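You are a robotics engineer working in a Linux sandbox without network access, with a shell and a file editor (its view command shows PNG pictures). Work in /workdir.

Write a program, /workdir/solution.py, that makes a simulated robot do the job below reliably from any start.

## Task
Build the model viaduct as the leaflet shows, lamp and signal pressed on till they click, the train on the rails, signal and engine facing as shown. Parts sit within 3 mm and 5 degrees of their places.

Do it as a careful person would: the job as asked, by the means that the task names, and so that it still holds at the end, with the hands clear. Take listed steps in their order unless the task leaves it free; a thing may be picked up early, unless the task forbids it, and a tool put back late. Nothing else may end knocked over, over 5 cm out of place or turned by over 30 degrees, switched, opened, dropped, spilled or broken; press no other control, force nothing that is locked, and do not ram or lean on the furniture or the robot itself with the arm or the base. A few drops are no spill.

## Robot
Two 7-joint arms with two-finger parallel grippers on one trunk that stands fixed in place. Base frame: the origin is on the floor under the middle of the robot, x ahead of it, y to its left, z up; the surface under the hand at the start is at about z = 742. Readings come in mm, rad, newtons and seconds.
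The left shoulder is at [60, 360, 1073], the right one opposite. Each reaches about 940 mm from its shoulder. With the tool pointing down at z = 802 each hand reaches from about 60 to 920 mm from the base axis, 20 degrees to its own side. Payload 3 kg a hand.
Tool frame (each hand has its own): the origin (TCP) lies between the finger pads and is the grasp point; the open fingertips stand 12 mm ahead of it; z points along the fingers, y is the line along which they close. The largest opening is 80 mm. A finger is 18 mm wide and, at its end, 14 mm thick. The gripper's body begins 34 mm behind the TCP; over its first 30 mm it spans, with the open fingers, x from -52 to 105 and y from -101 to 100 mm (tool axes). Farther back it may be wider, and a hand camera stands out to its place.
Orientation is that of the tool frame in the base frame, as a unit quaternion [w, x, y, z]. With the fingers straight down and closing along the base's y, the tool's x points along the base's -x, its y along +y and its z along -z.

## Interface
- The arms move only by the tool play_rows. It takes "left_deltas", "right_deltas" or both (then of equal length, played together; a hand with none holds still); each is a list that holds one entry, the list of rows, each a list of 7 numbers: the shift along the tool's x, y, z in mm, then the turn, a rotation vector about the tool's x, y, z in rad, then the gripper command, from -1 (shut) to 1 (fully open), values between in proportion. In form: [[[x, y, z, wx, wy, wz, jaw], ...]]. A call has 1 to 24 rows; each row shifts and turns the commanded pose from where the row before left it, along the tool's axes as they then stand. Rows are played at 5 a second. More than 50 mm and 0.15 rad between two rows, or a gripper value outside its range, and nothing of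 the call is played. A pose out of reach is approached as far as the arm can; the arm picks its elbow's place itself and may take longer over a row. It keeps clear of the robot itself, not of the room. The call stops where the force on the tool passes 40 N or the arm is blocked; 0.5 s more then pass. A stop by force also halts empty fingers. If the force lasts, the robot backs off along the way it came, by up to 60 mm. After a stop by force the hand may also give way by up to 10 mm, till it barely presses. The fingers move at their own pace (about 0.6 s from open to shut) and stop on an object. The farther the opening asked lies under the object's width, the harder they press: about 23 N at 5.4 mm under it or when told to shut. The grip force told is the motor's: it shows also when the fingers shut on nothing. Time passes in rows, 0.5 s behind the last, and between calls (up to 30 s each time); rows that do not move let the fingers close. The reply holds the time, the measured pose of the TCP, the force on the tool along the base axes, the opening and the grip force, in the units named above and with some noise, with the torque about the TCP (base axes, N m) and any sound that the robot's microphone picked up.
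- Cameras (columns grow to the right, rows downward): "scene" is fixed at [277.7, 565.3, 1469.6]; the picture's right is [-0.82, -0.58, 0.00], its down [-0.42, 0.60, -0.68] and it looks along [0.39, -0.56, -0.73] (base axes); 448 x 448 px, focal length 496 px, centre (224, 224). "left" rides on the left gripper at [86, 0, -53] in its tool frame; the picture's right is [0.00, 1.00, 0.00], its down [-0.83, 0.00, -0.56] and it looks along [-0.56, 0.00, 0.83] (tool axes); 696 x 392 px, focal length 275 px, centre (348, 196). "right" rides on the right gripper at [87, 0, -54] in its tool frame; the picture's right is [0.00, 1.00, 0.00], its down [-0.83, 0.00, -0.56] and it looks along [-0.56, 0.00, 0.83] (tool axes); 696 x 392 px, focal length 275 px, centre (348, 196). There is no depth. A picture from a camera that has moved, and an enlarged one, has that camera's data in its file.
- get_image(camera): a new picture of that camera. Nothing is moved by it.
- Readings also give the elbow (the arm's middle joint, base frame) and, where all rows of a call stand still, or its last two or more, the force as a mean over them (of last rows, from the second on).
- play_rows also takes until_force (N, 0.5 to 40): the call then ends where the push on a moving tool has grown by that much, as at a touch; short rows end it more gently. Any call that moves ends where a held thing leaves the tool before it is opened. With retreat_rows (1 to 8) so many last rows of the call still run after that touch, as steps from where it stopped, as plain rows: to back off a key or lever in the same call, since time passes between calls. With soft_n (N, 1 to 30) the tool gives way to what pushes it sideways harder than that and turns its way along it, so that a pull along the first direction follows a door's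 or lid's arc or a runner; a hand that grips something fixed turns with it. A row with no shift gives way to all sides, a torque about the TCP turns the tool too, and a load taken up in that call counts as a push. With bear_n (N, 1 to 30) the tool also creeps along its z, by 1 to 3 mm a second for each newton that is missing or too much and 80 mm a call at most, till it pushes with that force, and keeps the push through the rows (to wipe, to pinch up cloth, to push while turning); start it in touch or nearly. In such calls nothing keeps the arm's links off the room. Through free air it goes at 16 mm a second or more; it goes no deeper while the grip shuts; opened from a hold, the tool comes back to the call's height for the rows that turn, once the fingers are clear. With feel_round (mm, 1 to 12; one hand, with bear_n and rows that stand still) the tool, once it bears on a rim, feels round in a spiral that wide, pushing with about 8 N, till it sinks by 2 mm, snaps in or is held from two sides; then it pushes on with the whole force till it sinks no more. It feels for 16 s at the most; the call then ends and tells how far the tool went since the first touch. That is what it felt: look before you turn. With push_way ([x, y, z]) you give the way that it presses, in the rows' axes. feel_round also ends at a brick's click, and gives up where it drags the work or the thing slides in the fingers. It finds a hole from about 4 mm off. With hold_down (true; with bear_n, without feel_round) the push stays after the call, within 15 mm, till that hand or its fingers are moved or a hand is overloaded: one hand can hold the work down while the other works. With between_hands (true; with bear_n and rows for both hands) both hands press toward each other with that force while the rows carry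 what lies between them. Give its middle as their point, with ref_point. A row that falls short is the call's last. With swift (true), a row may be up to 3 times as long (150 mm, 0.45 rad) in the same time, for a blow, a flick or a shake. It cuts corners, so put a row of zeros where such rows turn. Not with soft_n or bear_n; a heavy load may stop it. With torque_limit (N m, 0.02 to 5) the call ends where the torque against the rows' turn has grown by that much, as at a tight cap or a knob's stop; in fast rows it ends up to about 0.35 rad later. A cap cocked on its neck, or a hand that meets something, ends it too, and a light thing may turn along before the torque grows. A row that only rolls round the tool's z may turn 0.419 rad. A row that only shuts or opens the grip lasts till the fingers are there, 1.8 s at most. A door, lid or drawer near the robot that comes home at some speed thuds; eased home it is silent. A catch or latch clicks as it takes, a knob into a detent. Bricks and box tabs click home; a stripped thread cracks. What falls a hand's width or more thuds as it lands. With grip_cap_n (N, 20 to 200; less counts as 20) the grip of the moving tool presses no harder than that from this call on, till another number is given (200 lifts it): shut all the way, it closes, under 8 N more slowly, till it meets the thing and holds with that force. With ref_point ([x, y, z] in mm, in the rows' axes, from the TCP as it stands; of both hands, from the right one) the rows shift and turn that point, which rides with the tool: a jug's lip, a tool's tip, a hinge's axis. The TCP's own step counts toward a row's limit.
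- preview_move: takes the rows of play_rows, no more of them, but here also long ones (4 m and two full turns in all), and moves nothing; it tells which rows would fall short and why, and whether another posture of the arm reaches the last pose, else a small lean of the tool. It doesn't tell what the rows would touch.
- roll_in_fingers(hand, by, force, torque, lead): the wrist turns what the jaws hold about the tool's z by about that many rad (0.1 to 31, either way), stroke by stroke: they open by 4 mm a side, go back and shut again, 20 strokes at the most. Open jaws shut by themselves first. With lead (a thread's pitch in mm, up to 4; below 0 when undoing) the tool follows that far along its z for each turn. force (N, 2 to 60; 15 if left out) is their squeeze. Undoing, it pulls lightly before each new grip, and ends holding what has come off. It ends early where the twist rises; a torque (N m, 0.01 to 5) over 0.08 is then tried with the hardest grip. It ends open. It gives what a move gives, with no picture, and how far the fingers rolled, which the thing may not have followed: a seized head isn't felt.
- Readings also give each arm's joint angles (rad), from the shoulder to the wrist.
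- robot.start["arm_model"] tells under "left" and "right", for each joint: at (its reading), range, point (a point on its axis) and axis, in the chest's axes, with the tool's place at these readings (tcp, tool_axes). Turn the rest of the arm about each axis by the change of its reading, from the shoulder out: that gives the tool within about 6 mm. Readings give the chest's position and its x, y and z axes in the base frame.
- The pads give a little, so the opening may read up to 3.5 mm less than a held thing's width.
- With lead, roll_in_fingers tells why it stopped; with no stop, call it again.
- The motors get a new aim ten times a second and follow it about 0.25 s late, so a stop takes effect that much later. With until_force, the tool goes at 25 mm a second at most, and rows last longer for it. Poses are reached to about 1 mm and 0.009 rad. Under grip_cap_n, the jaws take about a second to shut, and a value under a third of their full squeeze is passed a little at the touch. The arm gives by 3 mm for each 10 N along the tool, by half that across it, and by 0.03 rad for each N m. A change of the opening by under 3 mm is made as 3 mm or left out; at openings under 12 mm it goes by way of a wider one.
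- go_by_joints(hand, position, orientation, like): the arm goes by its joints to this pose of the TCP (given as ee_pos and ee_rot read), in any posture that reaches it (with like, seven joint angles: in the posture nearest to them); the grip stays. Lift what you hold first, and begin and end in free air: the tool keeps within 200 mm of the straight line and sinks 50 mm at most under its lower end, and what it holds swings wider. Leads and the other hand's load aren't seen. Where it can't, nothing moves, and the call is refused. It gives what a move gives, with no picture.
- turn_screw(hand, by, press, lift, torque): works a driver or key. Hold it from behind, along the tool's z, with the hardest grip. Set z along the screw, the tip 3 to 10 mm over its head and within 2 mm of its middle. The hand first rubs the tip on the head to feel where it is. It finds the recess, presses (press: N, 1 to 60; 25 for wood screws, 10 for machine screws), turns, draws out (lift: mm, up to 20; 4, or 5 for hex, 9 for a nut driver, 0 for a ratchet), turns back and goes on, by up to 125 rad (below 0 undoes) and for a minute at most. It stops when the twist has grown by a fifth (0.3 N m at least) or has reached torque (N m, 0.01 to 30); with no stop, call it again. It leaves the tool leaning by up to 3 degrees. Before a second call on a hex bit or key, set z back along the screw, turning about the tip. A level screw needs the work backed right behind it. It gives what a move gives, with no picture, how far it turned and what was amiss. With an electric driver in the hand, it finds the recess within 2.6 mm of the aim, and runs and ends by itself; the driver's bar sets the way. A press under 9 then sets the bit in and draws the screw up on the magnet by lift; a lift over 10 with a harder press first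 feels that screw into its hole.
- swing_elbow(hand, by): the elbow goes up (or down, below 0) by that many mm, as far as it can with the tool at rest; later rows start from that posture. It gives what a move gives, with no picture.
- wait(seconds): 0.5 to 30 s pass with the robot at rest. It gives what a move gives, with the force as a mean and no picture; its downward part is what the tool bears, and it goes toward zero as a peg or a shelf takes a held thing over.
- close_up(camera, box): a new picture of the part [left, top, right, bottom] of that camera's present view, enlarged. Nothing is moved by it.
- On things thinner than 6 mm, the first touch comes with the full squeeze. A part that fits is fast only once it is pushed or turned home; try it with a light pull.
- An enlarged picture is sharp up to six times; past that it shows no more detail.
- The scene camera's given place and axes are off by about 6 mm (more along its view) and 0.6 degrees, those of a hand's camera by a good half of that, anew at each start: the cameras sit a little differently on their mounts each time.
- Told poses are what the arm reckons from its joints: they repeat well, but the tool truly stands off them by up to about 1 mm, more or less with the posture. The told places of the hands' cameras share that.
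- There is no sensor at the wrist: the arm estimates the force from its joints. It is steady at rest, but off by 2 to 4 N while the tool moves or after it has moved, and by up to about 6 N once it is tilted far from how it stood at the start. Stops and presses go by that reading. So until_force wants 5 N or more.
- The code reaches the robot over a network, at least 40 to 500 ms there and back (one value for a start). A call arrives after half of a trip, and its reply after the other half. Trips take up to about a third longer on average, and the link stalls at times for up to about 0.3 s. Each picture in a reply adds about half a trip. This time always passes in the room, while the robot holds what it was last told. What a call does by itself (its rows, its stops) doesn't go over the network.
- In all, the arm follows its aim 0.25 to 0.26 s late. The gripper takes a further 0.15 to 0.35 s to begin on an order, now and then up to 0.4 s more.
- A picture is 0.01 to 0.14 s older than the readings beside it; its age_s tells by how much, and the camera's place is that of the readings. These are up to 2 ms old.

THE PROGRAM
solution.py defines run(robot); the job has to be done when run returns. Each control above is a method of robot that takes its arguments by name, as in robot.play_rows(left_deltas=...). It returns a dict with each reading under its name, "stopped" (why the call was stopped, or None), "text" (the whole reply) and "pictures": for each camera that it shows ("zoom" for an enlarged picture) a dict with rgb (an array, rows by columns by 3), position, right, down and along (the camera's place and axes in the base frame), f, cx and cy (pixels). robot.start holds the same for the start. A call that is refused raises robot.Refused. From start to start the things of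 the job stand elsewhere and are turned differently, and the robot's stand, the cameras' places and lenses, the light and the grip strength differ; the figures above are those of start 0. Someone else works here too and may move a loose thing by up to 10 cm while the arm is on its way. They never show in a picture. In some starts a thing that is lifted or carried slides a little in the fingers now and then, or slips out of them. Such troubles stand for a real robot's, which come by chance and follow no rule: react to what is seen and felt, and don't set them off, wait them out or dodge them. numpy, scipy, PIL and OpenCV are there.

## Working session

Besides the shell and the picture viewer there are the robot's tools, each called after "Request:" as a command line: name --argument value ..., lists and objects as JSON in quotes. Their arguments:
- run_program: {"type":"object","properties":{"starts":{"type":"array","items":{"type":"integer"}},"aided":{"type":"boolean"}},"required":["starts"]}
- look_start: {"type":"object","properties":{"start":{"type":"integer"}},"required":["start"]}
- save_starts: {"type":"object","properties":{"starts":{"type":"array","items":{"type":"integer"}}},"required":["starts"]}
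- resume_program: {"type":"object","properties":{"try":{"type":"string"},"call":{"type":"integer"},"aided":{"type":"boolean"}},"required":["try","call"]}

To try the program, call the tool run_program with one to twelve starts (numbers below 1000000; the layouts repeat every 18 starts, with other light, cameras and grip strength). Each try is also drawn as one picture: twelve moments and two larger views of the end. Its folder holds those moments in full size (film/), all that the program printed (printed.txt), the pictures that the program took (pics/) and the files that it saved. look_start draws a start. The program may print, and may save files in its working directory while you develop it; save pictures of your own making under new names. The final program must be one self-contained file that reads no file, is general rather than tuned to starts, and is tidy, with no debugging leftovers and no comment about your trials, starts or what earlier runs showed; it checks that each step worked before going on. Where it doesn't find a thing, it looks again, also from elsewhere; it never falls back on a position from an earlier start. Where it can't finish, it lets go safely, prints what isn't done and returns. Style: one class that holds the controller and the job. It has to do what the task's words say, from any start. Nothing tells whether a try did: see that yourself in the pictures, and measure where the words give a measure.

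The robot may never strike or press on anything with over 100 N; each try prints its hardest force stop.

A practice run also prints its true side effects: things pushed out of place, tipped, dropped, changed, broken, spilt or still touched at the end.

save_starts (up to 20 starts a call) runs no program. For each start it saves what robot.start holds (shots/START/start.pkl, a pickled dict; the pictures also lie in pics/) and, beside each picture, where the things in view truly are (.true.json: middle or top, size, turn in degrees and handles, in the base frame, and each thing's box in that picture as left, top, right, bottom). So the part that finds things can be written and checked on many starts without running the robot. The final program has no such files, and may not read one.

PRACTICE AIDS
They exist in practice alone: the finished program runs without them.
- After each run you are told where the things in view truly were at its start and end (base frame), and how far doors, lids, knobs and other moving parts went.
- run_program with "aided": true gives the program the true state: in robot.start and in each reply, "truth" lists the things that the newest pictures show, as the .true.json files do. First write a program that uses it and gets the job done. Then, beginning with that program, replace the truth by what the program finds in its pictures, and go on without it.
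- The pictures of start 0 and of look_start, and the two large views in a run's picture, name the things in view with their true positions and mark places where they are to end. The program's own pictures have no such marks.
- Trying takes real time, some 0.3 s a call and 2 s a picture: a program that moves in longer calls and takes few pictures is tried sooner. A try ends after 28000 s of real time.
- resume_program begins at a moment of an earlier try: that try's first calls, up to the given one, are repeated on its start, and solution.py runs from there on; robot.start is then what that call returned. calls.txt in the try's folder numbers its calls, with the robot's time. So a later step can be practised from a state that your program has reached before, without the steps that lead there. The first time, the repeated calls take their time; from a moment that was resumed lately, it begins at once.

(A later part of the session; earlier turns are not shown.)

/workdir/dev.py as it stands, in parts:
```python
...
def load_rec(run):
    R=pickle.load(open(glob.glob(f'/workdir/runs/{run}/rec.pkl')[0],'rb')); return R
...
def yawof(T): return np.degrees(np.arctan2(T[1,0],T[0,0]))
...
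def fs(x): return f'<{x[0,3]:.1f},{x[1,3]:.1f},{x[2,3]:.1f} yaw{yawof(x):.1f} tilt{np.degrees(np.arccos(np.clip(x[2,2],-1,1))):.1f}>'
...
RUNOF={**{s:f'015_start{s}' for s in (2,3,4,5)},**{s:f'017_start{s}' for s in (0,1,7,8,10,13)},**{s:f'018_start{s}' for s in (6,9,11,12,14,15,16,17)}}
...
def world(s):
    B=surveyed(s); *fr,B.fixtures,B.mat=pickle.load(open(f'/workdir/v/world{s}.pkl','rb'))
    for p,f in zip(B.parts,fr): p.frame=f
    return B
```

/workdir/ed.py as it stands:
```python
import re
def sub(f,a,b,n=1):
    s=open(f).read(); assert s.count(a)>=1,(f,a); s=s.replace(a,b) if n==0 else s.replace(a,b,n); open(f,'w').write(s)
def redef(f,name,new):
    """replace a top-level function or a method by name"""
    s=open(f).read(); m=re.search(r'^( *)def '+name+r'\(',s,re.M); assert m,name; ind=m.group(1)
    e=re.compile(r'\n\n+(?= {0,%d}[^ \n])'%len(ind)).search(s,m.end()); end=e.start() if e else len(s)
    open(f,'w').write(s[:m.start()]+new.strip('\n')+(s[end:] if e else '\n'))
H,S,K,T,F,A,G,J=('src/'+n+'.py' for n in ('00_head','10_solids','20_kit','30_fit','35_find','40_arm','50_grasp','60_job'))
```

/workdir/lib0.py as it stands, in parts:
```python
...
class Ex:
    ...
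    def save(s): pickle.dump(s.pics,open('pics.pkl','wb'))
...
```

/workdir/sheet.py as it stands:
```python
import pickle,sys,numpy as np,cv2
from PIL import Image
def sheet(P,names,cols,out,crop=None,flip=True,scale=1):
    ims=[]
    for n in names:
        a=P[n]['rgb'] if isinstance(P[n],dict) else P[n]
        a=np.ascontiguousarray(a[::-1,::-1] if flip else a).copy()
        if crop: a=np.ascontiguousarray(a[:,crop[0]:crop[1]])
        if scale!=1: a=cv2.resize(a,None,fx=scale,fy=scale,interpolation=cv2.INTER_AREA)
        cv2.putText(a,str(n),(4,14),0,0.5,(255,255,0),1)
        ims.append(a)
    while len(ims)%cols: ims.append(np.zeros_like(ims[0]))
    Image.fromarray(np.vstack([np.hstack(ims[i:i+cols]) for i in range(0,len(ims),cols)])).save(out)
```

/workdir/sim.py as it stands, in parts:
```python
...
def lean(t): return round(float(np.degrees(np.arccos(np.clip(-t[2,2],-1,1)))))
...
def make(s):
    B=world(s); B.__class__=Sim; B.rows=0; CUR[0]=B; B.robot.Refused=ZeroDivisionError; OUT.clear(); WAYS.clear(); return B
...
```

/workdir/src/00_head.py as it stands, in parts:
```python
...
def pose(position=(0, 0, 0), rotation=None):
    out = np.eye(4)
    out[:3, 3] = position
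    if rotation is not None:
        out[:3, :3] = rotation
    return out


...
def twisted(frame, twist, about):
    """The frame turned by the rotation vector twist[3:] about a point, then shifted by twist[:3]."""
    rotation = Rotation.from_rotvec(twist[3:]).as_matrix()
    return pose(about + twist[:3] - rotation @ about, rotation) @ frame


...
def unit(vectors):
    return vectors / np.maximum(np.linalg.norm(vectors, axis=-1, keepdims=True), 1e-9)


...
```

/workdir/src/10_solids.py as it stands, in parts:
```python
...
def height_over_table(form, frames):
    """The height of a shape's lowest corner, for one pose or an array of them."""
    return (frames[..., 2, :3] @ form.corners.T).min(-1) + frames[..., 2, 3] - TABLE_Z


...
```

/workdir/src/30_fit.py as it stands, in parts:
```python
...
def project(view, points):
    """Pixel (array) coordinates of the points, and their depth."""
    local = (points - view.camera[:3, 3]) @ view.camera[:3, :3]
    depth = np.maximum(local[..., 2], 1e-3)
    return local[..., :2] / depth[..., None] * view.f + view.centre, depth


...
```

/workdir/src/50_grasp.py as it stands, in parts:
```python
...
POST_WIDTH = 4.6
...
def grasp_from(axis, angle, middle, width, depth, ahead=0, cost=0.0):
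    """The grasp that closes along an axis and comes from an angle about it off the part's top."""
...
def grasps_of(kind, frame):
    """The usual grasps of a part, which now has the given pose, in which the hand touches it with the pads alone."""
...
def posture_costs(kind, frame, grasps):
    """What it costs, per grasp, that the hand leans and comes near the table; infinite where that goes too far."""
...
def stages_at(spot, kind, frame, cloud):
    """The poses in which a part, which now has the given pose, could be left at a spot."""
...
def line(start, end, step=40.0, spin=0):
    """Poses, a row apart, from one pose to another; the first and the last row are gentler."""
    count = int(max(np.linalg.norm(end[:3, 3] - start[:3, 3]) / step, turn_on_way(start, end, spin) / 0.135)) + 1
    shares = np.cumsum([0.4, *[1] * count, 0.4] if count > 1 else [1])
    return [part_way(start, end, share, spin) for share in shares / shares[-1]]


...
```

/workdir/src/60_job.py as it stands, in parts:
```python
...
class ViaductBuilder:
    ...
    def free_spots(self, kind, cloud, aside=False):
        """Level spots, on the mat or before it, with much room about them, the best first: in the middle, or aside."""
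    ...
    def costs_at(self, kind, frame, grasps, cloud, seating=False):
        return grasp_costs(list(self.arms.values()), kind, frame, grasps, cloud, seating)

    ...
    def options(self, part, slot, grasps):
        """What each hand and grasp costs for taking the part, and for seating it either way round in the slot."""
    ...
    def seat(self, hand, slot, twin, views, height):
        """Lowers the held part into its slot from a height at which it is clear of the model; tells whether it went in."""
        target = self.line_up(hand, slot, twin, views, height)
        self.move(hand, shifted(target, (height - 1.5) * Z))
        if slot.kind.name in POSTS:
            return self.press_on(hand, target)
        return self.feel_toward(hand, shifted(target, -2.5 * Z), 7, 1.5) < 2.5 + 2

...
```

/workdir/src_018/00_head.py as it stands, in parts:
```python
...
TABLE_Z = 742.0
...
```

View /workdir/v/top.png

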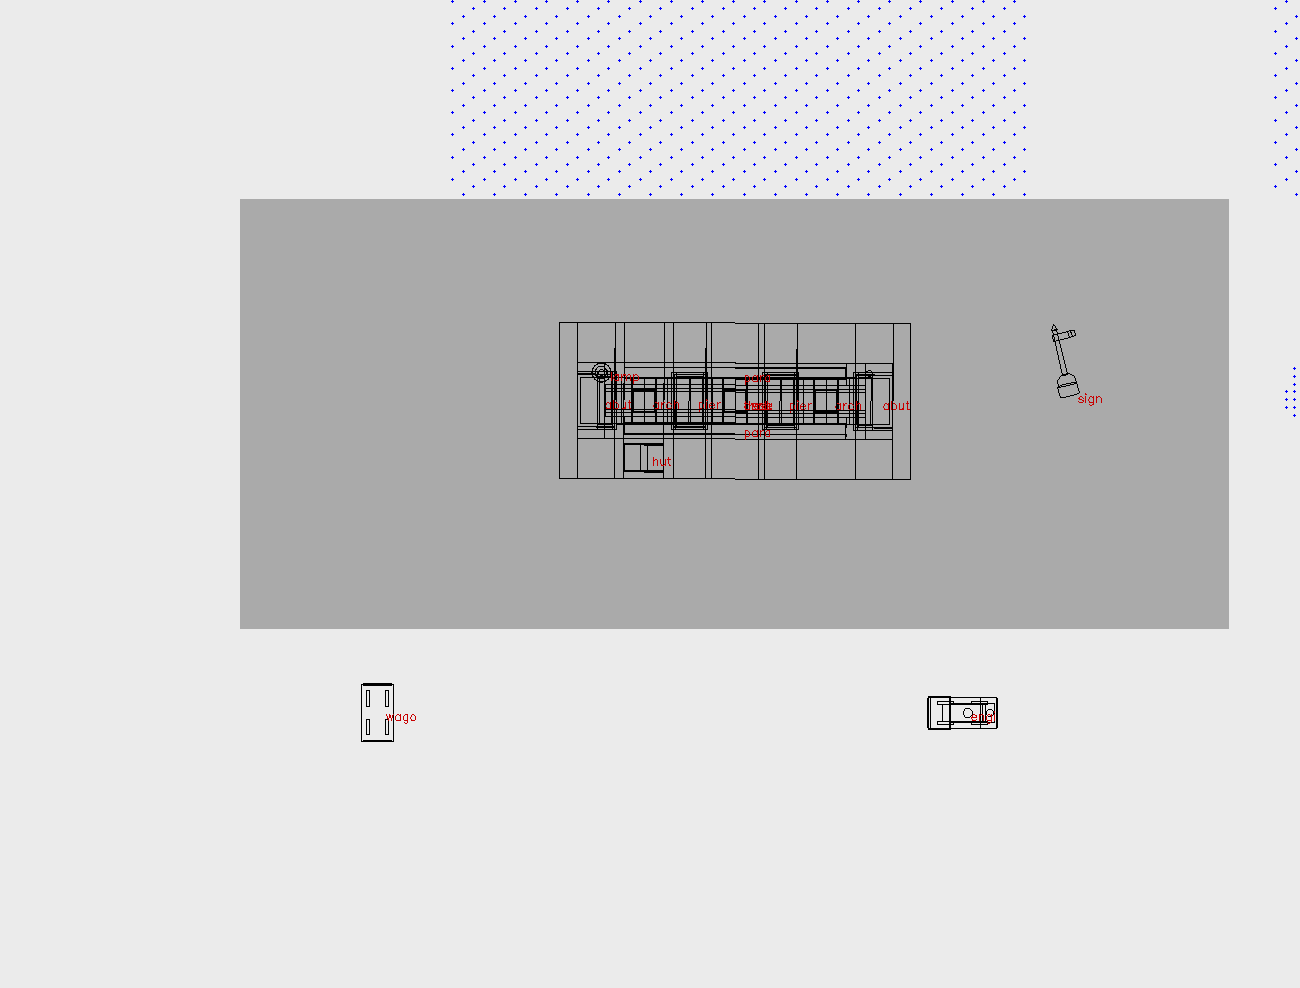

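```bash
cd /workdir; cat > d19.py <<'EOF'
from sim import *
s=int(sys.argv[1]); B=make(s)
for p,(f,n) in zip(B.parts,pickle.load(open(f'v/stuck{s}.pkl','rb'))):
    p.frame=f
    if n is not None: p.slot=B.slots[n]; p.slot.part=p
part=[p for p in B.parts if p.kind.name=='signal'][0]; k=part.kind
print([fs(r) for r in k.rests],[r[2,:3] for r in k.rests],height_over_table(k,part.frame))
gs=grasps_of(k,part.frame); o=B.options(part,B.slots[13],gs)
pc=posture_costs(k,pose(TABLE_Z*Z),gs); lc=posture_costs(k,part.frame,[SimpleNamespace(frame=g.taking,opening=g.opening) for g in gs])
g2=[g for g,a,b in zip(gs,pc,lc) if np.isfinite(a+b)]
cloud=B.cloud([part]); spot=B.free_spots(k,cloud)[0]; print(spot)
for st in stages_at(spot,k,part.frame,cloud):
    c=B.costs_at(k,st,gs,cloud); print(fs(st),B.costs_at(k,st,g2,cloud).ravel(),(c+o.seat.min(0)).min(),(c+o.take).min(), (c+o.seat.min(0)).min(1))
print(o.seat.min(2))
print([(lean(g.frame),round(yawof(g.frame)),c) for g,c in zip(gs,o.seat[0].T) if np.isfinite(c).any()])
EOF
export OMP_NUM_THREADS=1 OPENBLAS_NUM_THREADS=1; python d19.py 9
```

```text
['<3.8,-0.0,-0.0 yaw0.0 tilt0.0>', '<-28.0,0.0,8.4 yaw180.0 tilt96.7>', '<18.4,-21.0,7.5 yaw35.3 tilt90.6>', '<3.8,-27.6,8.4 yaw0.0 tilt96.7>', '<3.8,27.6,8.3 yaw0.0 tilt96.1>'] [array([0., 0., 1.]), array([-0.99,  0.  , -0.12]), array([ 0.57, -0.82, -0.01]), array([-0.  , -0.99, -0.12]), array([ 0.  ,  0.99, -0.11])] -0.08179507641477812
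[502.   0. 740.]
<505.8,0.0,740.0 yaw0.0 tilt0.0> [inf inf inf inf inf inf] 2.2854512148432766 inf [ inf 2.29]
<505.2,1.9,740.0 yaw30.0 tilt0.0> [inf inf inf inf inf inf] 2.285451214843283 inf [ inf 2.29]
<503.9,3.2,740.0 yaw60.0 tilt0.0> [inf inf inf inf inf inf] 2.3980364674552828 inf [inf 2.4]
<502.0,3.8,740.0 yaw90.0 tilt0.0> [inf inf inf inf inf inf] 2.3016814019689305 inf [inf 2.3]
<500.1,3.2,740.0 yaw120.0 tilt0.0> [inf inf inf inf inf inf] 2.2854512148432784 inf [ inf 2.29]
<498.8,1.9,740.0 yaw150.0 tilt0.0> [inf inf inf inf inf inf] 2.285451214843283 inf [ inf 2.29]
<498.2,0.0,740.0 yaw180.0 tilt0.0> [inf inf inf inf inf inf] 2.2854512148432766 inf [ inf 2.29]
<498.8,-1.9,740.0 yaw-150.0 tilt0.0> [inf inf inf inf inf inf] 2.285451214843279 inf [ inf 2.29]
<500.1,-3.2,740.0 yaw-120.0 tilt0.0> [inf inf inf inf inf inf] 2.2854512148432784 inf [ inf 2.29]
<502.0,-3.8,740.0 yaw-90.0 tilt0.0> [inf inf inf inf inf inf] 2.2854512148432784 inf [ inf 2.29]
<503.9,-3.2,740.0 yaw-60.0 tilt0.0> [inf inf inf inf inf inf] 2.2854512148432784 inf [ inf 2.29]
<505.2,-1.9,740.0 yaw-30.0 tilt0.0> [inf inf inf inf inf inf] 2.2854512148432815 inf [ inf 2.29]
<474.3,-2.7,748.3 yaw103.2 tilt96.0> [3.36 3.39 1.79 3.36 3.39 1.79] inf 0.16638020787366373 [inf inf]
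<479.3,-16.2,748.3 yaw133.2 tilt96.0> [3.36 3.39 1.79 3.36 3.39 1.79] inf 0.1663802078736603 [inf inf]
<490.4,-25.3,748.3 yaw163.2 tilt96.0> [3.44 3.46 1.8  4.31 4.34 2.8 ] inf 0.16638020787365917 [inf inf]
<504.7,-27.7,748.3 yaw-166.8 tilt96.0> [8.93 9.07 5.84  inf  inf  inf] inf 0.16638020787365781 [inf inf]
<518.2,-22.7,748.3 yaw-136.8 tilt96.0> [5.14 5.3  2.73  inf  inf  inf] inf 0.16638020787366167 [inf inf]
<527.3,-11.6,748.3 yaw-106.8 tilt96.0> [4.16 4.27  inf  inf  inf  inf] inf 0.1663802078736631 [inf inf]
<529.7,2.7,748.3 yaw-76.8 tilt96.0> [inf inf inf inf inf inf] inf 0.1663802078736631 [inf inf]
<524.7,16.2,748.3 yaw-46.8 tilt96.0> [ inf  inf  inf 5.19 5.35 2.76] inf 0.1663802078736557 [inf inf]
<513.6,25.3,748.3 yaw-16.8 tilt96.0> [ inf  inf  inf 9.81 9.98 6.49] inf 0.16638020787365942 [inf inf]
<499.3,27.7,748.3 yaw13.2 tilt96.0> [4.78 4.81 3.3  3.53 3.56 1.83] inf 0.16638020787365781 [inf inf]
<485.8,22.7,748.3 yaw43.2 tilt96.0> [3.36 3.39 1.79 3.36 3.39 1.79] inf 0.16638020787366126 [inf inf]
<476.7,11.6,748.3 yaw73.2 tilt96.0> [3.36 3.39 1.79 3.36 3.39 1.79] inf 0.166380207873666 [inf inf]
[[ inf 1.37]]
[(0, 180, array([ inf, 2.97])), (15, 180, array([ inf, 1.44])), (30, 180, array([ inf, 2.73])), (0, -135, array([ inf, 4.64])), (15, -135, array([inf, 4.5])), (30, -135, array([ inf, 4.51])), (0, 0, array([ inf, 2.49])), (15, 0, array([ inf, 1.44])), (15, 0, array([ inf, 1.37])), (30, 0, array([ inf, 2.73])), (30, 0, array([ inf, 2.69])), (0, 45, array([ inf, 4.64])), (15, 45, array([inf, 4.5])), (30, 45, array([ inf, 4.51]))]
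```

```bash
cd /workdir; cat > e1.py <<'EOF'
from ed import *
redef(G,'grasps_of_lying_post','''
def grasps_of_lying_post(up):
    """By the shaft, by the foot, and askew by the shaft so that the post swings round between the pads."""
    grasps = []
    for axis, side in product(unit(np.cross(Z, up)) * [[1], [-1]], (1, -1)):
        grasps += [grasp_from(axis, side * angle, 6 * Z, 15, 4) for angle in (45, 60, 75, 90)]
        for angle, z in product((*range(54, 67, 3), 75, 90), (26, 30, 34)):
            grasps.append(grasp_from(axis, side * angle, z * Z, POST_WIDTH, 3.6))
            grasps[-1].opening += 22 * (angle < 70)
        for angle, skew in product((60, 70, 80), (-60, -45, -30, 30, 45, 60)):
            grasp = grasp_from(axis, side * angle, 29 * Z, POST_WIDTH, 3.6, cost=9 + abs(skew) / 12)
            grasp.taking = twisted(grasp.frame, np.r_[0, 0, 0, np.radians(skew) * up], 29 * Z)
            grasp.opening = round(24 + 0.6 * abs(skew))
            grasps.append(grasp)
    return grasps
''')
EOF
python e1.py; cat d16.py; export OMP_NUM_THREADS=1 OPENBLAS_NUM_THREADS=1; python sim.py 9 & python d16.py 1; wait
```

```text
from sim import *
import sim,traceback
def note(*a):
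    if a[0]=='MISHAP': traceback.print_exception(a[1],limit=-4); raise KeyboardInterrupt
dev.note=note
s=int(sys.argv[1]); B=make(s); go(B); print(OUT[-3:])
for h in HANDS: print(h,fs(B.aim[h]),B.opening[h],solve_arm(B.arms[h],[B.aim[h]])[:2])
topview(B,f'v/top{s}.png')
print([(w[0],w[1],round(w[3]),round(w[4])) for w in WAYS])
9 True 52s rows 2207 mingap 6.0 meanh 40 deck:r10/w58/1,0E*[452 -90] <1:-0.0,0.3> engi:r11/w54/16,15E*[ 502 -240] abut:l0/w13/0,0 abut:l9/w36/45,45 pier:l0/w44/0,0 pier:l1/w44/14,15 hut:l3/w30/11,15 arch:r0/w36/1,0 arch:r0/w36/1,0 arch:l1/w36/1,0 deck:l0/w58/0,0 trac:r4/w24/0,0 para:r4/w8/1,0 para:r4/w8/1,0 lamp:r23/w5/28,66*[502   0] lamp:l2/w5/15,15 sign:r31/w5/6,6*[486  23] sign:r22/w5/33,63*[506   0] sign:r2/w5/15,15 <0:-0.6,0.2> wago:r0/w24/1,0 engi:r0/w24/0,0 <0:-0.0,0.2>
['sign:l2/w5/15,15', 'wago:r0/w24/1,0', 'engi:r0/w24/1,0']
left <380.0,480.0,1060.0 yaw-180.0 tilt180.0> 17 (array([[-0.36, -0.64,  0.  ,  2.71, -0.  ,  1.08, -0.36]]), array([0.33]))
right <622.0,-114.7,931.6 yaw-86.5 tilt180.0> 33 (array([[ 0.41,  0.36, -0.  ,  1.96, -0.  ,  0.82, -1.22]]), array([1.07]))
[('signal', 29, 28, 32), ('abutment', 19, 29, 39), ('abutment', 28, 32, 49), ('pier', 31, 31, 54), ('pier', 27, 33, 42), ('hut', 53, 28, 63), ('hut', 35, 31, 70), ('hut', 17, 92, 122), ('arch', 23, 51, 125), ('arch', 27, 45, 125), ('arch', 28, 46, 127), ('deck', 10, 101, 128), ('track', 24, 60, 139), ('parapet', 31, 55, 141), ('parapet', 42, 40, 139), ('lamp', 44, 20, 40), ('lamp', 23, 47, 67), ('lamp', 50, 30, 143), ('signal', 25, 21, 26), ('signal', 25, 59, 144), ('wagon', 39, 38, 149), ('engine', 27, 59, 149)]
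```

```bash
cd /workdir; ls shots/0 shots/0/pics; python - <<'EOF'
import json
d=json.load(open('/workdir/shots/0/pics/000_scene.true.json'))
d=d['things'] if isinstance(d,dict) else d
for t in d: print(str(t)[:230])
EOF
cat t_leaf.py | head -40
```

```text
shots/0:
pics
start.pkl

shots/0/pics:
000_left.json
000_left.png
000_left.true.json
000_right.json
000_right.png
000_right.true.json
000_scene.json
000_scene.png
000_scene.true.json
{'name': 'scenic river base', 'centre': [643.0, -15.0, 750.0], 'size': [270.0, 120.0, 16.0], 'yaw': -90.0, 'tilt': 0, 'foot_top_z': [742.0, 758.0], 'box': [178, 166, 303, 277]}
{'name': 'tall brick abutment', 'centre': [797.0, 299.0, 789.0], 'size': [30.0, 44.0, 94.0], 'yaw': 100.0, 'tilt': 0, 'foot_top_z': [742.0, 836.0], 'box': [48, 251, 88, 297]}
{'name': 'brick pier', 'centre': [609.0, 278.0, 771.0], 'size': [28.0, 44.0, 59.0], 'yaw': -57.0, 'tilt': 0, 'foot_top_z': [742.0, 801.0], 'box': [145, 305, 176, 339]}
{'name': 'long brick parapet', 'centre': [586.0, -254.0, 751.0], 'size': [170.0, 8.0, 18.0], 'yaw': -73.0, 'tilt': 0, 'foot_top_z': [742.0, 760.0], 'box': [314, 137, 333, 190]}
{'name': 'tall brick abutment', 'centre': [744.0, 169.0, 789.0], 'size': [30.0, 44.0, 94.0], 'yaw': 107.0, 'tilt': 0, 'foot_top_z': [742.0, 836.0], 'box': [127, 219, 158, 262]}
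{'name': 'brick pier', 'centre': [754.0, 53.0, 771.0], 'size': [28.0, 44.0, 59.0], 'yaw': -85.0, 'tilt': 0, 'foot_top_z': [742.0, 801.0], 'box': [164, 187, 191, 223]}
{'name': 'long brick parapet', 'centre': [750.0, -282.0, 751.0], 'size': [170.0, 8.0, 18.0], 'yaw': -3.0, 'tilt': 0, 'foot_top_z': [742.0, 761.0], 'box': [239, 114, 300, 148]}
{'name': 'brick arch', 'centre': [463.0, 289.0, 762.0], 'size': [69.0, 36.0, 40.0], 'yaw': 89.0, 'tilt': 6, 'foot_top_z': [740.0, 783.0], 'box': [209, 350, 257, 409]}
{'name': 'brick arch', 'centre': [462.0, 199.0, 761.0], 'size': [69.0, 36.0, 40.0], 'yaw': 165.0, 'tilt': 2, 'foot_top_z': [740.0, 782.0], 'box': [242, 310, 290, 364]}
{'name': 'brick arch', 'centre': [663.0, 199.0, 762.0], 'size': [69.0, 36.0, 40.0], 'yaw': 60.0, 'tilt': 0, 'foot_top_z': [742.0, 782.0], 'box': [144, 257, 190, 299]}
{'name': 'viaduct deck', 'centre': [528.0, -16.0, 753.0], 'size': [242.0, 58.0, 22.0], 'yaw': -95.0, 'tilt': 0, 'foot_top_z': [742.0, 764.0], 'box': [243, 197, 341, 289]}
{'name': 'railway track', 'centre': [486.0, -277.0, 748.0], 'size': [200.0, 24.0, 12.0], 'yaw': -108.0, 'tilt': 0, 'foot_top_z': [742.0, 753.0], 'box': [333, 154, 405, 199]}
{'name': 'model steam engine', 'centre': [751.0, -131.0, 762.0], 'size': [54.0, 25.0, 39.0], 'yaw': -152.0, 'tilt': 0, 'foot_top_z': [742.0, 781.0], 'box': [219, 151, 245, 170]}
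{'name': 'model coal wagon', 'centre': [741.0, -65.0, 756.0], 'size': [44.0, 24.0, 27.0], 'yaw': -110.0, 'tilt': 0, 'foot_top_z': [742.0, 769.0], 'box': [207, 170, 230, 190]}
{'name': 'model lineside hut', 'centre': [585.0, 182.0, 757.0], 'size': [30.0, 20.0, 31.0], 'yaw': 4.0, 'tilt': 0, 'foot_top_z': [742.0, 773.0], 'box': [198, 284, 220, 307]}
{'name': 'model lamp post', 'centre': [708.0, -238.0, 748.0], 'size': [15.0, 15.0, 49.0], 'yaw': 172.0, 'tilt': 94, 'foot_top_z': [739.0, 758.0], 'box': [264, 140, 282, 154]}
from dev import *
rows=[]
def strip(name,views):
    layer=cache(partial(plan_layer,views,BENCH)); mat=find_mat(layer,BENCH); c,_,seen=layer(TABLE_Z)
    i=int((mat[2]-BENCH[0])/CELL); c=c[i-10:i+35]; seen=seen[i-10:i+35]
    L=c+MAT_COLOUR; g=L[...,0]+(L[...,2]-L[...,1])/3; rgb=np.exp(np.dstack([g+L[...,1],g,g-L[...,2]]))-25
    rgb=(rgb.clip(0,255)*(seen>0)[...,None]).astype(np.uint8)
    P=find_leaflets(layer,BENCH,mat); bar=np.zeros((4,rgb.shape[1],3),np.uint8)
    for y in np.unique(P[:,1]): j=int((y-BENCH[1])/CELL); bar[:,max(j,0):max(j+4,0)]=(255,0,0)
    j=int((mat[3]-BENCH[1])/CELL); bar[:,j:j+2]=(0,255,0)
    img=cv2.resize(np.vstack([rgb,bar])[::-1,::-1],None,fx=2,fy=1.6,interpolation=cv2.INTER_NEAREST); cv2.putText(img,name,(2,70),0,.5,(255,255,0),1); rows.append(img)
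cal=pickle.load(open('cal.pkl','rb'))[0]
for s in (1,9,11,15,16):
    P=pickle.load(open(f'runs/007_start{s}/pics.pkl','rb')); strip(str(s),[realview(P[f's_{h}{i}'],cal[s,h]) for h in('left','right') for i in range(6)])
for run in sys.argv[1:]:
    R=load_rec(run); call=[r for r in R if r['what']=='state'][0]['call']
    vs=[rec_view(R,r['n']) for r in R if r['what']=='view' and r['call']<=call and abs(r['f']/275-1.7)<.06]
    strip(run,[v for v in vs if v.camera[2,2]<-.93][-13:])
Image.fromarray(np.vstack(rows)).save('v/top.png')
```

View /workdir/start0/pics/000_scene.png

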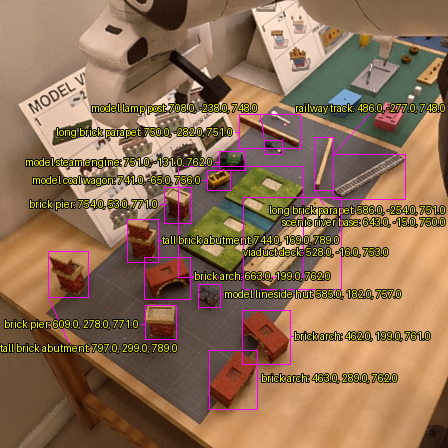

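```bash
cd /workdir; ls v | head -50; ls runs; ls runs/017_start13; ls runs/005_start0 runs/005_start0/pics | head -40
```

```text
a.png
b.png
c.png
far.png
feat0.pkl
feat1.pkl
feat10.pkl
feat11.pkl
feat12.pkl
feat13.pkl
feat14.pkl
feat15.pkl
feat16.pkl
feat17.pkl
feat2.pkl
feat3.pkl
feat4.pkl
feat5.pkl
feat6.pkl
feat7.pkl
feat8.pkl
feat9.pkl
fit.png
fit1.png
known0.pkl
known1.pkl
known11.pkl
known15.pkl
known16.pkl
known2.pkl
known4.pkl
known9.pkl
layer.png
rows.pkl
s1.pkl
s2.pkl
scenes0.png
scenes1.png
set1.pkl
set2.pkl
stuck1.pkl
stuck9.pkl
top.png
top1.png
top7.png
top9.png
ways0.pkl
ways1.pkl
ways10.pkl
ways11.pkl
002_start1
003_start0
004_start0
005_start0
006_start0
007_start0
007_start1
007_start11
007_start15
007_start16
007_start2
007_start4
007_start9
008_start1
009_start0
010_start0
011_start0
012_start0
012_start2
012_start3
013_start0
013_start2
013_start3
013_start4
014_start2
015_start0
015_start2
015_start3
015_start4
015_start5
015_start6
016_start4
017_start0
017_start1
017_start10
017_start13
017_start7
017_start8
018_start11
018_start12
018_start14
018_start15
018_start16
018_start17
018_start6
018_start9
calls.txt
film
film.png
log.txt
pics
printed.txt
rec.pkl
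solution.py
runs/005_start0:
calls.txt
film
film.png
pics
pics.pkl
printed.txt
solution.py

runs/005_start0/pics:
000_left.json
000_left.png
000_right.json
000_right.png
000_scene.json
000_scene.png
003_left.json
003_left.png
004_zoom.json
004_zoom.png
005_zoom.json
005_zoom.png
006_zoom.json
006_zoom.png
007_zoom.json
007_zoom.png
010_left.json
010_left.png
011_zoom.json
011_zoom.png
013_left.json
013_left.png
014_zoom.json
014_zoom.png
016_left.json
016_left.png
017_zoom.json
017_zoom.png
020_left.json
020_left.png
```

```bash
cd /workdir; for r in 002_start1 003_start0 004_start0 006_start0; do echo $r; ls runs/$r/pics | grep png | tr '\n' ' '; echo; done; ls runs/00[234]*/*.png; ls pics | head
```

```text
002_start1
000_left.png 000_right.png 000_scene.png 
003_start0
000_left.png 000_right.png 000_scene.png 002_left.png 003_zoom.png 004_zoom.png 005_zoom.png 006_zoom.png 007_zoom.png 008_zoom.png 009_zoom.png 010_zoom.png 011_zoom.png 
004_start0
000_left.png 000_right.png 000_scene.png 002_left.png 004_left.png 006_zoom.png 007_zoom.png 008_zoom.png 009_zoom.png 010_zoom.png 011_zoom.png 012_zoom.png 013_zoom.png 016_left.png 017_zoom.png 018_zoom.png 019_zoom.png 020_zoom.png 
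006_start0
000_left.png 000_right.png 000_scene.png 041_zoom.png 042_right.png 043_zoom.png 045_zoom.png 046_right.png 047_zoom.png 050_zoom.png 051_right.png 052_zoom.png 053_zoom.png 060_zoom.png 061_zoom.png 
runs/003_start0/film.png
runs/004_start0/film.png
```

```bash
cd /workdir; python - <<'EOF'
from PIL import Image
import glob
fs=sorted(glob.glob('runs/003_start0/pics/0*_zoom.png'))+sorted(glob.glob('runs/004_start0/pics/0*_zoom.png'))
ims=[Image.open(f).convert('RGB').resize((348,196)) for f in fs]
W=Image.new('RGB',(348*4,196*((len(ims)+3)//4)))
for i,m in enumerate(ims): W.paste(m,(348*(i%4),196*(i//4)))
W.save('v/a.png'); print([f[5:8]+f[-12:-9] for f in fs])
EOF
```

```text
['003003', '003004', '003005', '003006', '003007', '003008', '003009', '003010', '003011', '004006', '004007', '004008', '004009', '004010', '004011', '004012', '004013', '004017', '004018', '004019', '004020']
```

View /workdir/v/a.png

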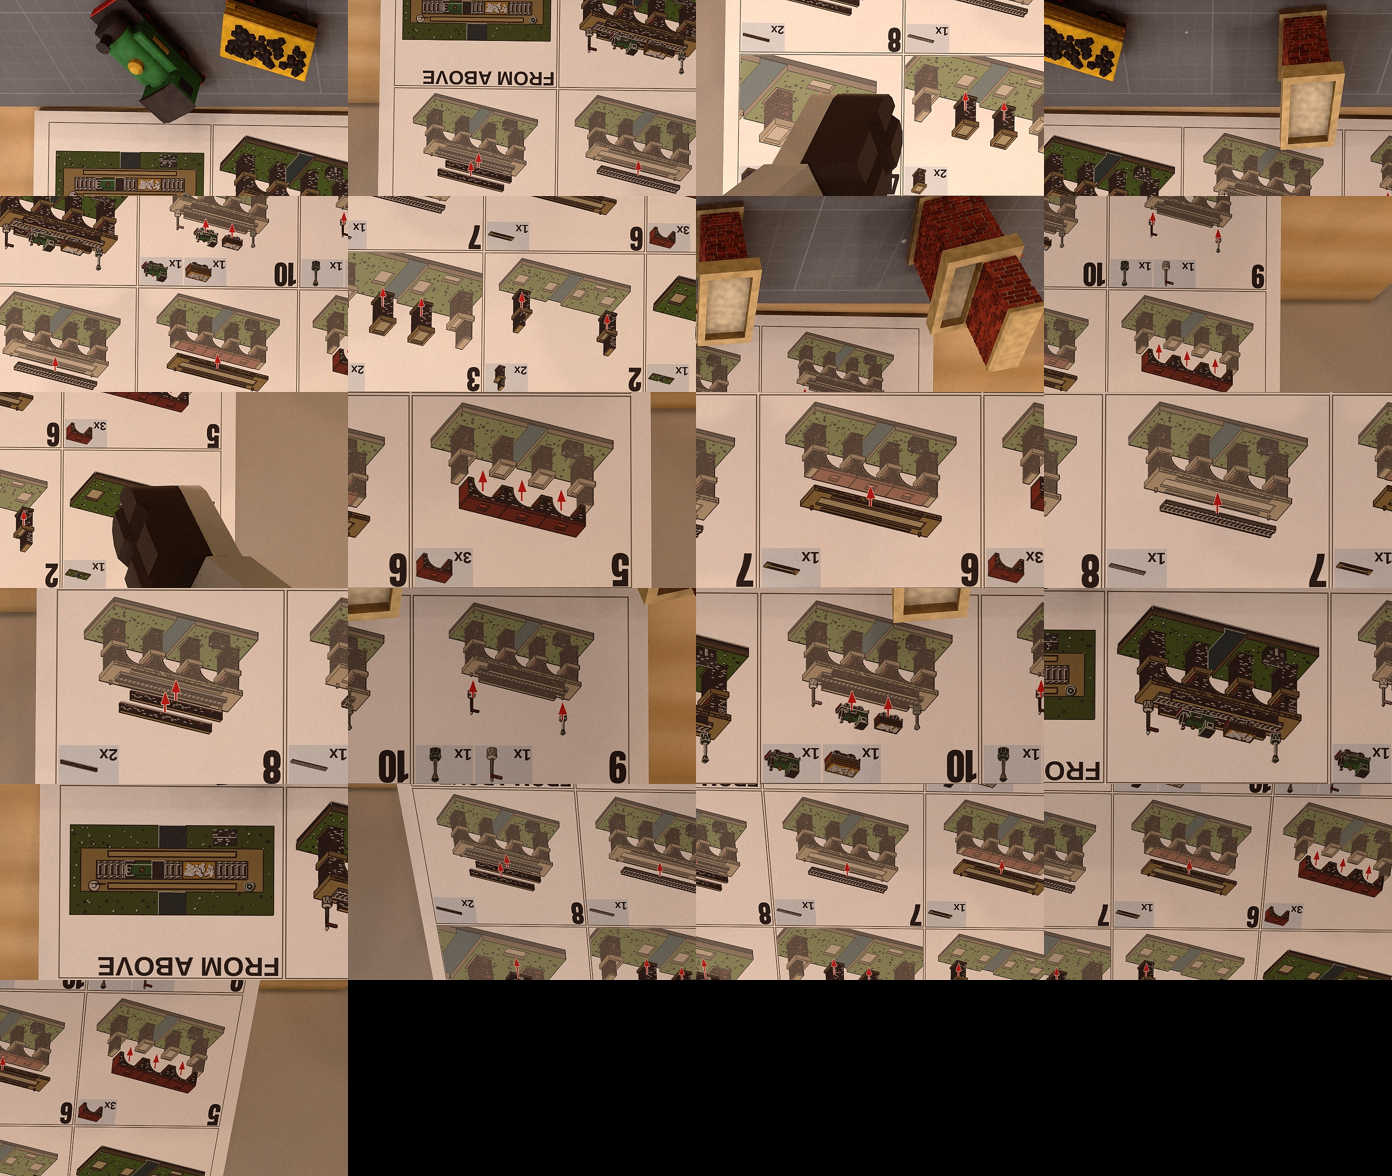

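```bash
cd /workdir; python - <<'EOF'
import cv2,numpy as np
im=cv2.imread('runs/004_start0/pics/013_zoom.png')
# corners of the base in the picture, refined by thresholding
g=cv2.cvtColor(im,cv2.COLOR_BGR2GRAY); m=(g<110).astype(np.uint8); m[:60]=0; m[280:]=0; m[:,:125]=0; m[:,565:]=0
m=cv2.morphologyEx(m,cv2.MORPH_CLOSE,np.ones((9,9))); c=max(cv2.findContours(m,cv2.RETR_EXTERNAL,cv2.CHAIN_APPROX_NONE)[0],key=len)[:,0].astype(float)
def fit(sel,vert):
    p=c[sel]; return np.polyfit(p[:,1],p[:,0],1) if vert else np.polyfit(p[:,0],p[:,1],1)
x0,y0=c.min(0);x1,y1=c.max(0)
mx=(c[:,0]>x0+15)&(c[:,0]<x1-15); my=(c[:,1]>y0+15)&(c[:,1]<y1-15)
T=fit(mx&(c[:,1]<y0+10),0);Bo=fit(mx&(c[:,1]>y1-10),0);L=fit(my&(c[:,0]<x0+10),1);R=fit(my&(c[:,0]>x1-10),1)
def X(h,v): y=(h[0]*v[1]+h[1])/(1-h[0]*v[0]); return [v[0]*y+v[1],y]
src=np.float32([X(T,L),X(T,R),X(Bo,R),X(Bo,L)])+np.float32([[-.5,-.5],[.5,-.5],[.5,.5],[-.5,.5]]); print(src)
s=5; dst=np.float32([[270,120],[0,120],[0,0],[270,0]])*s
out=cv2.warpPerspective(im,cv2.getPerspectiveTransform(src,dst),(270*s,120*s),flags=cv2.INTER_CUBIC); out=np.clip(out*1.6,0,255).astype(np.uint8)
for x,col in [(-36-22.1,(0,255,255)),(-36+22.1,(0,255,255)),(36-27,(0,255,0)),(36+27,(0,255,0)),(-100,(255,255,255)),(100,(255,255,255)),(-103,(255,0,255)),(103,(255,0,255)),(-121,(255,255,255)),(121,(255,255,255))]:
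    for a,b in ((120,230),(370,480)): cv2.line(out,(int((x+135)*s),a),(int((x+135)*s),b),col,1)
cv2.imwrite('v/a.png',out)
EOF
```

```text
[[139.4527    80.27694 ]
 [548.92706   83.113594]
 [547.1759   263.22794 ]
 [138.0826   261.26105 ]]
```

View /workdir/v/a.png

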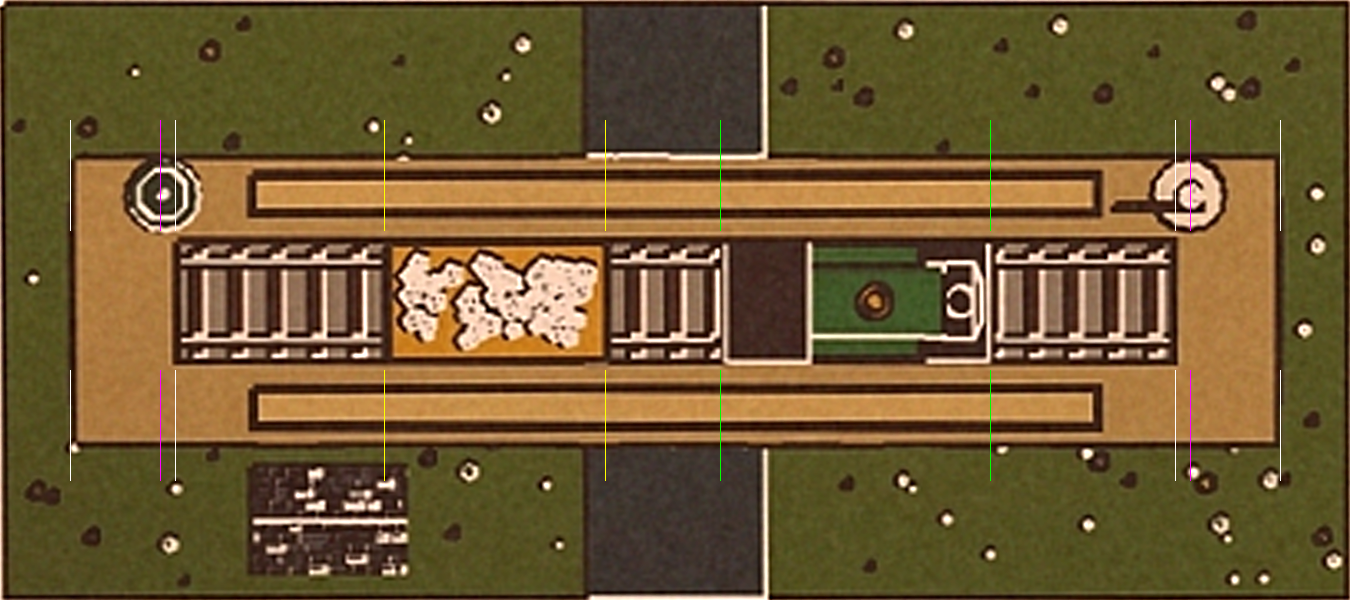

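```bash
cd /workdir; cat t_miss.py | head -20; cat > d20.py <<'EOF'
from dev import *
tiles=[]
for s in range(18):
    B=world(s); R=load_rec(RUNOF[s]); call=[r for r in R if r['what']=='state'][0]['call']
    ys=np.unique(B.fixtures[B.fixtures[:,2]>900][:,1]); right=ys[ys>B.mat[1]-30].min()+12
    u,h=np.meshgrid(np.arange(230,-10,-.7),np.arange(85,0,-.55)); P=np.dstack([B.mat[2]+14+.57*h,right+u,TABLE_Z+h])
    best=None
    for r in R:
        if r['what']=='view' and r['call']<=call:
            v=SimpleNamespace(camera=r['camera'],f=r['f'],centre=np.array([r['cx'],r['cy']])); px,d=project(v,P)
            ok=((px>0)&(px<(696,392))).all(-1).mean(); sc=ok**4*r['f']/d.mean()
            if best is None or sc>best[0]: best=sc,r,px
    rgb=cv2.imdecode(best[1]['jpg'],1); t=cv2.remap(rgb,best[2].astype(np.float32),None,cv2.INTER_CUBIC); cv2.putText(t,str(s),(2,14),0,.5,(0,0,255),1); tiles.append(t)
tiles+=[0*tiles[0]]*2
Image.fromarray(np.vstack([np.hstack(tiles[i:i+4]) for i in range(0,20,4)])).save('v/a.png')
EOF
python d20.py
```

```text
from dev import *
def survey_views(s):
    R=load_rec(RUNOF[s]); c=[r for r in R if r['what']=='state'][0]['call']; vs=[rec_view(R,r['n']) for r in R if r['what']=='view' and r['call']<=c][1:]
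    return [v for v in vs if -v.camera[2,2]>.965 and v.camera[2,3]>1100],vs
if __name__=='__main__':
  for s in map(int,sys.argv[1:]):
    B=surveyed(s); above,vs=survey_views(s); layer=cache(partial(plan_layer,above,BENCH))
    for p in B.lost():
        k=p.kind; f=search(vs,layer,BENCH,k,[r for r in k.rests if (r[2,2]>.9)!=(k.name in POSTS)],B.things(),count=3)
        print(s,k.name,len(above),len(vs))
        for su,_,T in sorted(f,key=lambda t:-t[0])[:3]:
            near=best_views(vs,apply(T,k.centre)); print('    ',round(su,2),fs(T),np.array(colour_match(near,k,T,B.things())),np.array([settle([v],k,T,B.things())[1] for v in near]))
```

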